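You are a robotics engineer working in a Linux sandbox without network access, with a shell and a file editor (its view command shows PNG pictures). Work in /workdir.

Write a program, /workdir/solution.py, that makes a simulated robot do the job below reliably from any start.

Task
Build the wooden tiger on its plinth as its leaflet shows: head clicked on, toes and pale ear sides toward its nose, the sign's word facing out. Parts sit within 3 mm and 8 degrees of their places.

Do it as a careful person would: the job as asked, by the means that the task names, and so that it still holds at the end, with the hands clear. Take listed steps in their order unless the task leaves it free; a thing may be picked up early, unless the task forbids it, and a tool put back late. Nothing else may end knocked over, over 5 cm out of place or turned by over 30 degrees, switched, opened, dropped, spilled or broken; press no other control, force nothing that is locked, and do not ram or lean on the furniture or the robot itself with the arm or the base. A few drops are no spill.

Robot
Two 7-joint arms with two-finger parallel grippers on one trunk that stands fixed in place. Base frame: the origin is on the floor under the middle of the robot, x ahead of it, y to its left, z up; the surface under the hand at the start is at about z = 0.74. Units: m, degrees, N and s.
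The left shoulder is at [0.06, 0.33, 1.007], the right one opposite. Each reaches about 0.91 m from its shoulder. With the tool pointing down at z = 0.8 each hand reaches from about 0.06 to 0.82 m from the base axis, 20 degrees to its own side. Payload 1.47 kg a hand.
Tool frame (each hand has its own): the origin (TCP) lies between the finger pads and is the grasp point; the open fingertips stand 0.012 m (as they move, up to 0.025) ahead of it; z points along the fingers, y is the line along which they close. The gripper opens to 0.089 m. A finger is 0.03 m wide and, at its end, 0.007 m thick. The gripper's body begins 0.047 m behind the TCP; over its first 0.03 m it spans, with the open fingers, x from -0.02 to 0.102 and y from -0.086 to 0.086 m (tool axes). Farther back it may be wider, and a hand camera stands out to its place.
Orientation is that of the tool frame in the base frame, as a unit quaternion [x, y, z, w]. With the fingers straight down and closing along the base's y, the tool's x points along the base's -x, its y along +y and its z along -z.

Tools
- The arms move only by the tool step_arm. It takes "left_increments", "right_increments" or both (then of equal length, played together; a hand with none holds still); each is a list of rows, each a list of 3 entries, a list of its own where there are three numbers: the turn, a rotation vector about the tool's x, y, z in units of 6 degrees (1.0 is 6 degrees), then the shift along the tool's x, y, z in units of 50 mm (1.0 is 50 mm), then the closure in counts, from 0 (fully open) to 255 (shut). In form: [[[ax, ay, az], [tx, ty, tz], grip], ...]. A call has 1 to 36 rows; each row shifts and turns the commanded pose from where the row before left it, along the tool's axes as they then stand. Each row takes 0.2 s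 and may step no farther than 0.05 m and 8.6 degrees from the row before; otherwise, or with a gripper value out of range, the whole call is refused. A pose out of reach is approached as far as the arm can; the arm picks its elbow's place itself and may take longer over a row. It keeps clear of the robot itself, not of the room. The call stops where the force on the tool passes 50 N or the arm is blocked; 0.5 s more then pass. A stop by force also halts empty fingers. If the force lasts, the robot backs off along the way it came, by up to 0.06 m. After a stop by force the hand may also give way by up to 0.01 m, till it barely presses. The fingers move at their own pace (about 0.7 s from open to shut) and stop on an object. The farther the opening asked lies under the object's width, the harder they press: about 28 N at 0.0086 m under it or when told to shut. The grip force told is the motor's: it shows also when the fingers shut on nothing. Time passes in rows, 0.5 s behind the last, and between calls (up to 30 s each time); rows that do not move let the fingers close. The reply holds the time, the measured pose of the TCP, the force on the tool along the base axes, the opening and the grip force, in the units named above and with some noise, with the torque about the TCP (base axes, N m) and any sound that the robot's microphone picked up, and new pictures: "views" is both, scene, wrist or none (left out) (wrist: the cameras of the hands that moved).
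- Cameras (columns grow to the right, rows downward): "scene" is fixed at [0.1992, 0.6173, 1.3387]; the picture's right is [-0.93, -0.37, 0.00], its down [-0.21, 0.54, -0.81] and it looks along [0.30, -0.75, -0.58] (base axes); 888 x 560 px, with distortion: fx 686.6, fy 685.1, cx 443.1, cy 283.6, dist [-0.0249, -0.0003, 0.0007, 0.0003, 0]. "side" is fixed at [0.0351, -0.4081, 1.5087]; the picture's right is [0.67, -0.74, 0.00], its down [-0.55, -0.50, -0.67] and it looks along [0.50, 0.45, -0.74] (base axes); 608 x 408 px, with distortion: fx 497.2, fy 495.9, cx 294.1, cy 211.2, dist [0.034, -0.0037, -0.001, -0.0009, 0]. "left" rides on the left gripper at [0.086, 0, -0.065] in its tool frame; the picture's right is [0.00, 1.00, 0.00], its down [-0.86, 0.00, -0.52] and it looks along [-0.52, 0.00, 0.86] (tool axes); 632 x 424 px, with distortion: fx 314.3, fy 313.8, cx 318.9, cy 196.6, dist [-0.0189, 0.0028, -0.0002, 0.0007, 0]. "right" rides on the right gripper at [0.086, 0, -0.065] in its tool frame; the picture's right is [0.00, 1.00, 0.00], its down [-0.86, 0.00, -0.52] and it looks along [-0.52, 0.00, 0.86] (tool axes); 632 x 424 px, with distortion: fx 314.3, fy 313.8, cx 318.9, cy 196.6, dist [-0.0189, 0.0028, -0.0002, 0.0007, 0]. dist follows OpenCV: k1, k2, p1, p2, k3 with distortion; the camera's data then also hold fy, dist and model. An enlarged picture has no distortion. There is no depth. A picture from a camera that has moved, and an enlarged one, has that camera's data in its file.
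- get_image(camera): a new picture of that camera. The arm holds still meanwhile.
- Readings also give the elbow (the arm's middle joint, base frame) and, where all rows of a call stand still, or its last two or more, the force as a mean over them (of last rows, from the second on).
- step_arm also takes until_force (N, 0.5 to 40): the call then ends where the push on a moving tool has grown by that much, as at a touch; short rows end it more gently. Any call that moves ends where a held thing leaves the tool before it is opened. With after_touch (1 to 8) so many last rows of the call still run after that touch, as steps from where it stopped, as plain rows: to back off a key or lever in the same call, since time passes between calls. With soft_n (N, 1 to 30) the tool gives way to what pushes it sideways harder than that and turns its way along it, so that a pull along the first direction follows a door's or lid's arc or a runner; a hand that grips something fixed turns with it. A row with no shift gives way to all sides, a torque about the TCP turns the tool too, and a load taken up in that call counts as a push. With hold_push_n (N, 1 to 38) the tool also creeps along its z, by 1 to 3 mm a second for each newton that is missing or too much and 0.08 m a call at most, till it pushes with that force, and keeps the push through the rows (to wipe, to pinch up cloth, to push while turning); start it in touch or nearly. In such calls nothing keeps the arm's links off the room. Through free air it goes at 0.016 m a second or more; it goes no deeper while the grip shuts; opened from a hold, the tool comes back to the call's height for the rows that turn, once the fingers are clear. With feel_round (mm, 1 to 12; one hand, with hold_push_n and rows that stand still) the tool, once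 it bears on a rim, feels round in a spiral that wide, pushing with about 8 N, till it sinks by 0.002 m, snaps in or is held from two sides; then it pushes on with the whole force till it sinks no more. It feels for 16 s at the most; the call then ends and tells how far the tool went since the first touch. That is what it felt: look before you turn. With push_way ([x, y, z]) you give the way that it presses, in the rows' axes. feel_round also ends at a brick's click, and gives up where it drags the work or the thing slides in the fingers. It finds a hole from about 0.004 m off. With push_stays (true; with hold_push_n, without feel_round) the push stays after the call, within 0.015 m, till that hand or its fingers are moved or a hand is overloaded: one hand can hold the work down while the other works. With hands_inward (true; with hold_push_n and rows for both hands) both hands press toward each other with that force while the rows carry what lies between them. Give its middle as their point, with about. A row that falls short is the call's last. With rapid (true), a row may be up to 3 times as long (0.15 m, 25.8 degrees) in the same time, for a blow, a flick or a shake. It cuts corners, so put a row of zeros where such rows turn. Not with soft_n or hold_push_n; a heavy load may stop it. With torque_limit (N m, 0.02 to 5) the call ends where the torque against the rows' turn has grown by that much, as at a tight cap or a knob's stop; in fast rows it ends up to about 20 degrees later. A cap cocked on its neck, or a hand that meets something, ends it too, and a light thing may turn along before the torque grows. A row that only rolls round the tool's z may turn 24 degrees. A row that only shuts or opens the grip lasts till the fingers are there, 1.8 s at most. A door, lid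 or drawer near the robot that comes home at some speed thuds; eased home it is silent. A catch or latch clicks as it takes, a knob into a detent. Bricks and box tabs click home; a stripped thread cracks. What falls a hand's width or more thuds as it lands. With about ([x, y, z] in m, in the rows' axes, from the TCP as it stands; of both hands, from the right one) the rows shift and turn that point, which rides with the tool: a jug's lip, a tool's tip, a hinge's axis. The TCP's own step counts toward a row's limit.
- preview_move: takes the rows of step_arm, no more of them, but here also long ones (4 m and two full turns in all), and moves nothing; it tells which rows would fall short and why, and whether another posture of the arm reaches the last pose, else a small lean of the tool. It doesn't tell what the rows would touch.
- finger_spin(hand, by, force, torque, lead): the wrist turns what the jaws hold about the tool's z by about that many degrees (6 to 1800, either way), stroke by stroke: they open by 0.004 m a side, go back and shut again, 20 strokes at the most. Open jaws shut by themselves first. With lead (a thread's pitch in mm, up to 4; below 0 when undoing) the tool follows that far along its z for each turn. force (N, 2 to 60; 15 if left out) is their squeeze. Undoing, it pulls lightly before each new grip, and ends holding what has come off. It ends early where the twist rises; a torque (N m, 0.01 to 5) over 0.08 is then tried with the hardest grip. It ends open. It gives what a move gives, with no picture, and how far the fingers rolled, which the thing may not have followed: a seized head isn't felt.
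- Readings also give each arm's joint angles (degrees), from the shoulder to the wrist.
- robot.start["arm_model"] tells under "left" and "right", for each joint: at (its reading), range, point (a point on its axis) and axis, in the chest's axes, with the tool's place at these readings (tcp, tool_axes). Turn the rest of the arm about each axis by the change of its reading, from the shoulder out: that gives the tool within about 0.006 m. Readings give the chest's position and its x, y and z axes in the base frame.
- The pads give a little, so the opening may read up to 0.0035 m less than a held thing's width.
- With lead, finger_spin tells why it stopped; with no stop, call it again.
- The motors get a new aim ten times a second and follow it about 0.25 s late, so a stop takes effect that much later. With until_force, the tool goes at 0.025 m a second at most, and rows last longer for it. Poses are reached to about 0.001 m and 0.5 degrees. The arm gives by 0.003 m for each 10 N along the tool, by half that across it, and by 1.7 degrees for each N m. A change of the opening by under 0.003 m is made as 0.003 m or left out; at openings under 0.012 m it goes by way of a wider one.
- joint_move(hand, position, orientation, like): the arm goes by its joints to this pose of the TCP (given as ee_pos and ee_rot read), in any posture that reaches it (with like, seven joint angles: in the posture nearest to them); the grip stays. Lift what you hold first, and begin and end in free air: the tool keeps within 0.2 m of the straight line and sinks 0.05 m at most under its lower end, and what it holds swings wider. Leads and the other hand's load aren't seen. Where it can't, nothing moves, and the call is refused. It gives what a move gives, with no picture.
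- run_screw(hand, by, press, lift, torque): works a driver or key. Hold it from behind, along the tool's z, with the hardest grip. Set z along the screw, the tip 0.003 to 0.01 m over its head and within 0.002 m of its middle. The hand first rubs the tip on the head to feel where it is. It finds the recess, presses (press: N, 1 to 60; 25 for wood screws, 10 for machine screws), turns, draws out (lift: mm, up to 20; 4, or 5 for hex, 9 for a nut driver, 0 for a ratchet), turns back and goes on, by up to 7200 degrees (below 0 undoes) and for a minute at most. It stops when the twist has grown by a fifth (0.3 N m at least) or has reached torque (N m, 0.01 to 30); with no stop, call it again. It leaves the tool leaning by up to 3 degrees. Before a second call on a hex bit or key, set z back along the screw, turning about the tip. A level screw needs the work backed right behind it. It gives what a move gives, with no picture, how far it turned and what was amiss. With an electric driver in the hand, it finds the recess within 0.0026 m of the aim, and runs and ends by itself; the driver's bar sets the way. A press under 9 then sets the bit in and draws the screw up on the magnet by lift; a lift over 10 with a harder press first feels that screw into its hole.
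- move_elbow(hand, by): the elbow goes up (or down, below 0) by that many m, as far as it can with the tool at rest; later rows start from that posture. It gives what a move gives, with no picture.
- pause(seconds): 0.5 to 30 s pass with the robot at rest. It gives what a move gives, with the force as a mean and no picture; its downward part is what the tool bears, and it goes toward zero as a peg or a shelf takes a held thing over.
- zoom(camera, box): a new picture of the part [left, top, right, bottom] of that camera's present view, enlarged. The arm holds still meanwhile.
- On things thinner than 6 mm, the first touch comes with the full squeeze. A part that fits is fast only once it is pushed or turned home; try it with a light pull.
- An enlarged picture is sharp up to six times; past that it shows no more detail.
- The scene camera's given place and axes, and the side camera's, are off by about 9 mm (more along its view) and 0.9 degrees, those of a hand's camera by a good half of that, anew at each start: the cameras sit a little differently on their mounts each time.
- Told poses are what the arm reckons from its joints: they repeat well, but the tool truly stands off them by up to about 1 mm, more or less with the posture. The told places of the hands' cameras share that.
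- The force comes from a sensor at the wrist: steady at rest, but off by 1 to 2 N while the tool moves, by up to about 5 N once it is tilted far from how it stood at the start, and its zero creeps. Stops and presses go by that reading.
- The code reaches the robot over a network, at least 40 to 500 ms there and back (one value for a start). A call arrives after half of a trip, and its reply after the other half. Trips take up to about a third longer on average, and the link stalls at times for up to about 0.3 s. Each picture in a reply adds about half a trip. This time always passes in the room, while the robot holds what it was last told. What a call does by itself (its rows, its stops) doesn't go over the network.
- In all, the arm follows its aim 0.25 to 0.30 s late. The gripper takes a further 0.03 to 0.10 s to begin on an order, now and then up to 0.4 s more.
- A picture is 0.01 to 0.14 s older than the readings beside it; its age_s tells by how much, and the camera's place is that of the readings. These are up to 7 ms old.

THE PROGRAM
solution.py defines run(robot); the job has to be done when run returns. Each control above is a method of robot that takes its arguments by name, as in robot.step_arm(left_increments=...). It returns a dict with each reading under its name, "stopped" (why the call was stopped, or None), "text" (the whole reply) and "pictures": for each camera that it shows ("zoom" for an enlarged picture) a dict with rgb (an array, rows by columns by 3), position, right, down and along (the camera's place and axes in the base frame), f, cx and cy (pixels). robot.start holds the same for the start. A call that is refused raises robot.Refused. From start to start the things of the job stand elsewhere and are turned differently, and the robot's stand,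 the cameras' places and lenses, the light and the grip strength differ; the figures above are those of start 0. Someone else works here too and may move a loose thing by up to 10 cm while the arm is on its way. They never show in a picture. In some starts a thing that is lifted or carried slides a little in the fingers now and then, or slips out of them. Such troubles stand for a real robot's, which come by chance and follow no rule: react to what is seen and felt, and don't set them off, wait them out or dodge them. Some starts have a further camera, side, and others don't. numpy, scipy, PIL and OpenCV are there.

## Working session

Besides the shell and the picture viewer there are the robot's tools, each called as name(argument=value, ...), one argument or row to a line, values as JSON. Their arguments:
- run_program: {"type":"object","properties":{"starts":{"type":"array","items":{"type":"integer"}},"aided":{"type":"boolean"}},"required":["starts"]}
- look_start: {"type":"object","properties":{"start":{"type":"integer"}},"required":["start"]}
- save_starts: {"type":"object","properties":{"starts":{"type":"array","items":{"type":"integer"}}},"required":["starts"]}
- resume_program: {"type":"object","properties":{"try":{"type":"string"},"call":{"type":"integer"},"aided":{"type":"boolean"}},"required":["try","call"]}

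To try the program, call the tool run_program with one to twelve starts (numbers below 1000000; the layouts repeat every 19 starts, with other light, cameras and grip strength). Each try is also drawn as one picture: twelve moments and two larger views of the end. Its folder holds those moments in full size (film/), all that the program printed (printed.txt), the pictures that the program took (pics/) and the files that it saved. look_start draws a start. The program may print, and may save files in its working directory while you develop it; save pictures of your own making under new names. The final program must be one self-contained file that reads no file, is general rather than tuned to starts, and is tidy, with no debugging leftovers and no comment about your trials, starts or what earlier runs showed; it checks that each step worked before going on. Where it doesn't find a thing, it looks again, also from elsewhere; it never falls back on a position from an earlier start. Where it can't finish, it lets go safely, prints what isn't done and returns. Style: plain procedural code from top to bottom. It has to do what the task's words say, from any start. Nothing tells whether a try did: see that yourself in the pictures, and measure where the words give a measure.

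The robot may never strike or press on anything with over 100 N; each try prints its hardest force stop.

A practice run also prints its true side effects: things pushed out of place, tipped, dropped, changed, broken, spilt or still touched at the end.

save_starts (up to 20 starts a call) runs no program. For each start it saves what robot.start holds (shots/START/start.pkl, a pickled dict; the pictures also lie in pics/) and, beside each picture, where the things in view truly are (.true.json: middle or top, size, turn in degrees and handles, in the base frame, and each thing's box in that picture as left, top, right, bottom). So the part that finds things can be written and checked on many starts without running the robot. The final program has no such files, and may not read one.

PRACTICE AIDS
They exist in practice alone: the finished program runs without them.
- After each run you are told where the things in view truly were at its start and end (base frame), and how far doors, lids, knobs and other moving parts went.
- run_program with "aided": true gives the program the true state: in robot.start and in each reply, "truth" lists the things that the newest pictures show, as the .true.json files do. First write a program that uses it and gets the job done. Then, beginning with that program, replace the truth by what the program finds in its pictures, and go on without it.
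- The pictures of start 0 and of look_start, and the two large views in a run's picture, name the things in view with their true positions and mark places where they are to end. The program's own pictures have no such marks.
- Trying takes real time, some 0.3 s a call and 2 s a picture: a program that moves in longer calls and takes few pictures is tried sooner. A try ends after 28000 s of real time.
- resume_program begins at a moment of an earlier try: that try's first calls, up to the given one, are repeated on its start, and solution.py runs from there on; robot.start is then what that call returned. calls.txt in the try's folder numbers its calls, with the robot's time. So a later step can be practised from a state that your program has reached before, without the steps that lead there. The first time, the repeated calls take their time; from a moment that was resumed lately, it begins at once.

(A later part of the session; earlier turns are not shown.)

View /workdir/pics/a.png

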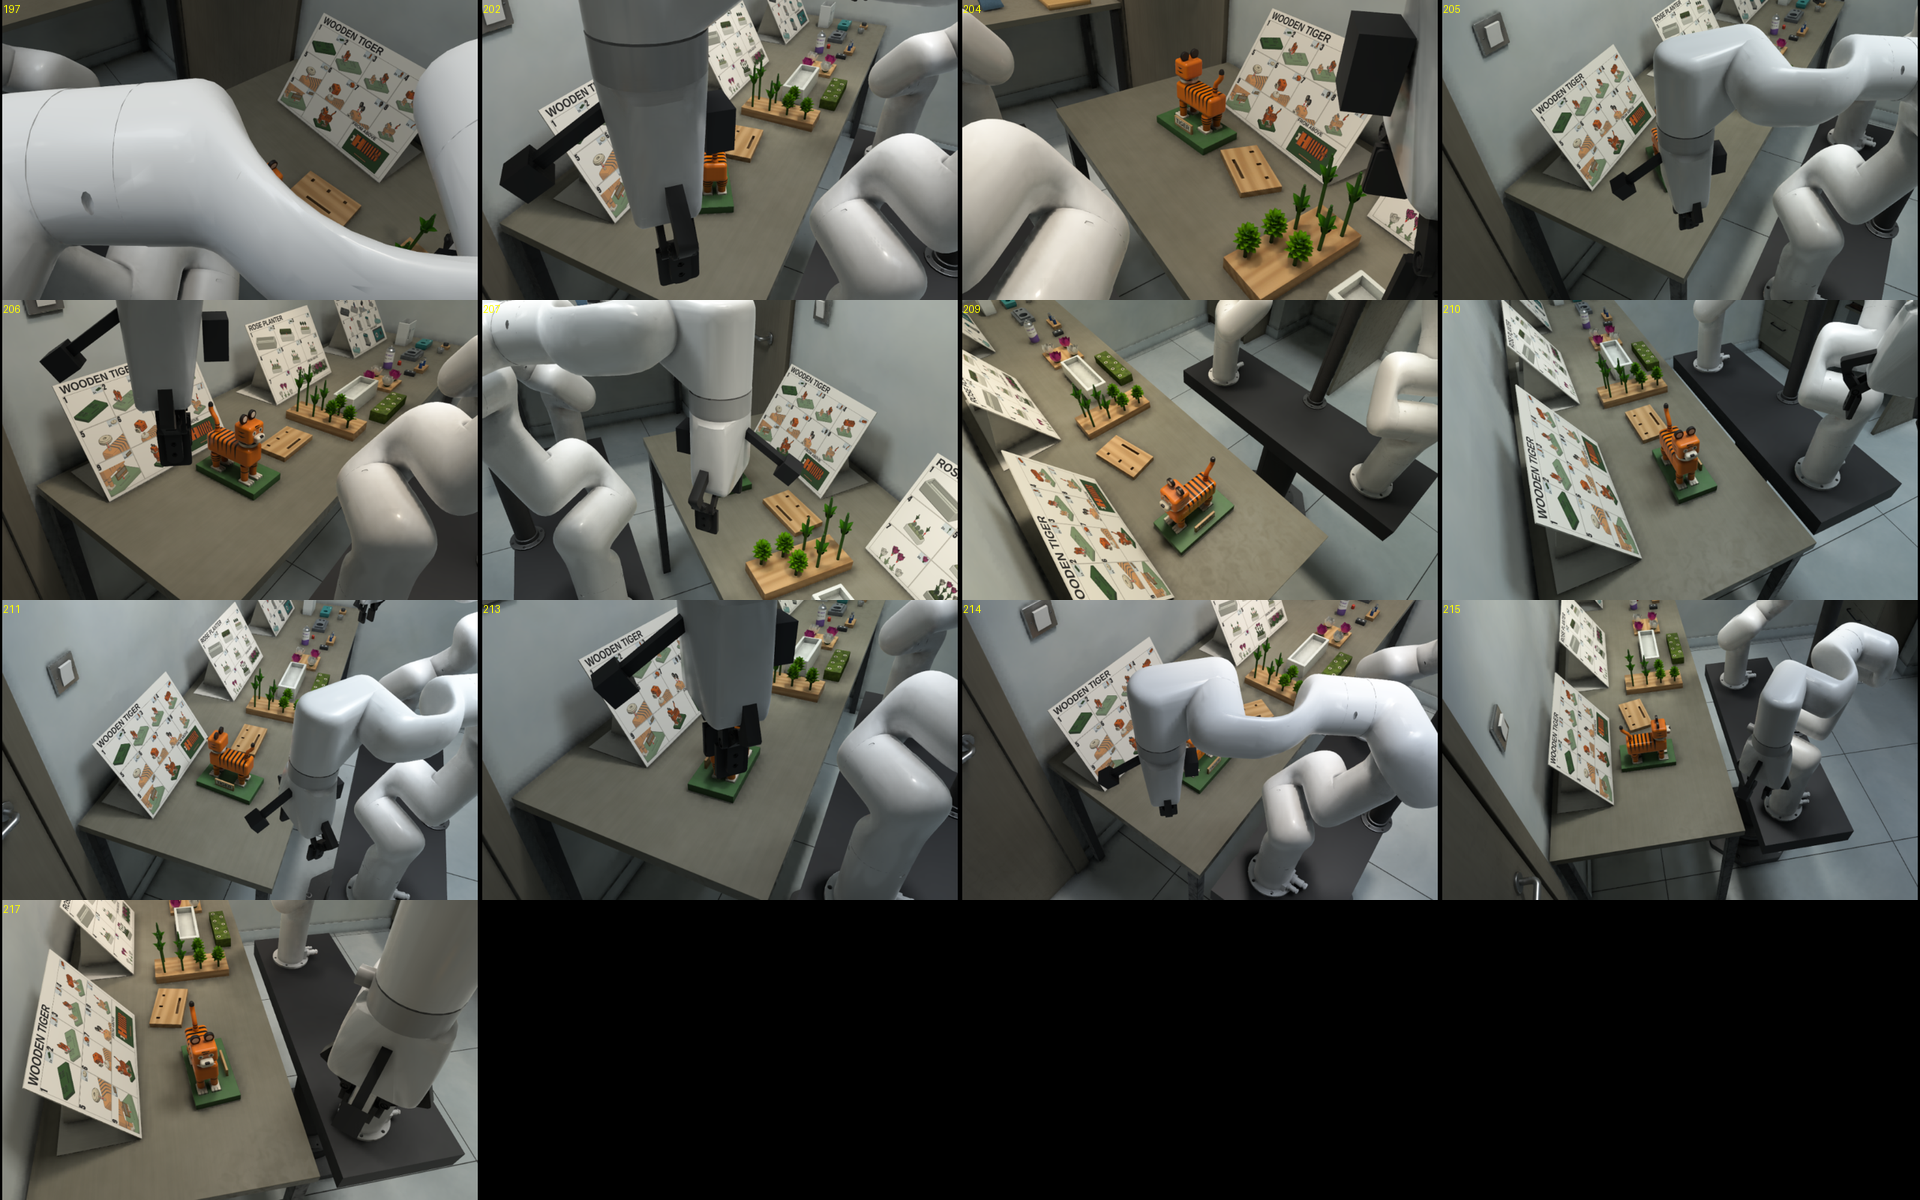

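```bash
cd /workdir; cmp solution.py runs/048_start217/solution.py && cmp solution.py runs/047_start202/solution.py && echo same as run; grep -n -E "open\(|pickle|truth|LOG|\bstart [0-9]|trial|practice|debug|TODO" solution.py; grep -n -E "^(import|from) " solution.py; grep -n "print(" solution.py; awk 'length>120' solution.py | wc -l; sed -n 1,14p solution.py
```

```text
same as run
2:import functools
3:import itertools
5:import cv2
6:import numpy as np
7:from scipy import ndimage, sparse
8:from scipy.spatial import ConvexHull, cKDTree
9:from scipy.spatial.transform import Rotation
2282:            print(f"At the end, {what}.")
2284:    print(f"Not put on: {', '.join(undone)}." if undone else "The tiger is built.")
2302:            print(f"Taking stock, since {what}.")
0
"""Build the wooden tiger on its plinth, in the order of its leaflet."""
import functools
import itertools

import cv2
import numpy as np
from scipy import ndimage, sparse
from scipy.spatial import ConvexHull, cKDTree
from scipy.spatial.transform import Rotation

HANDS = ("left", "right")
X, Y, Z = np.eye(3)
state = {}
```

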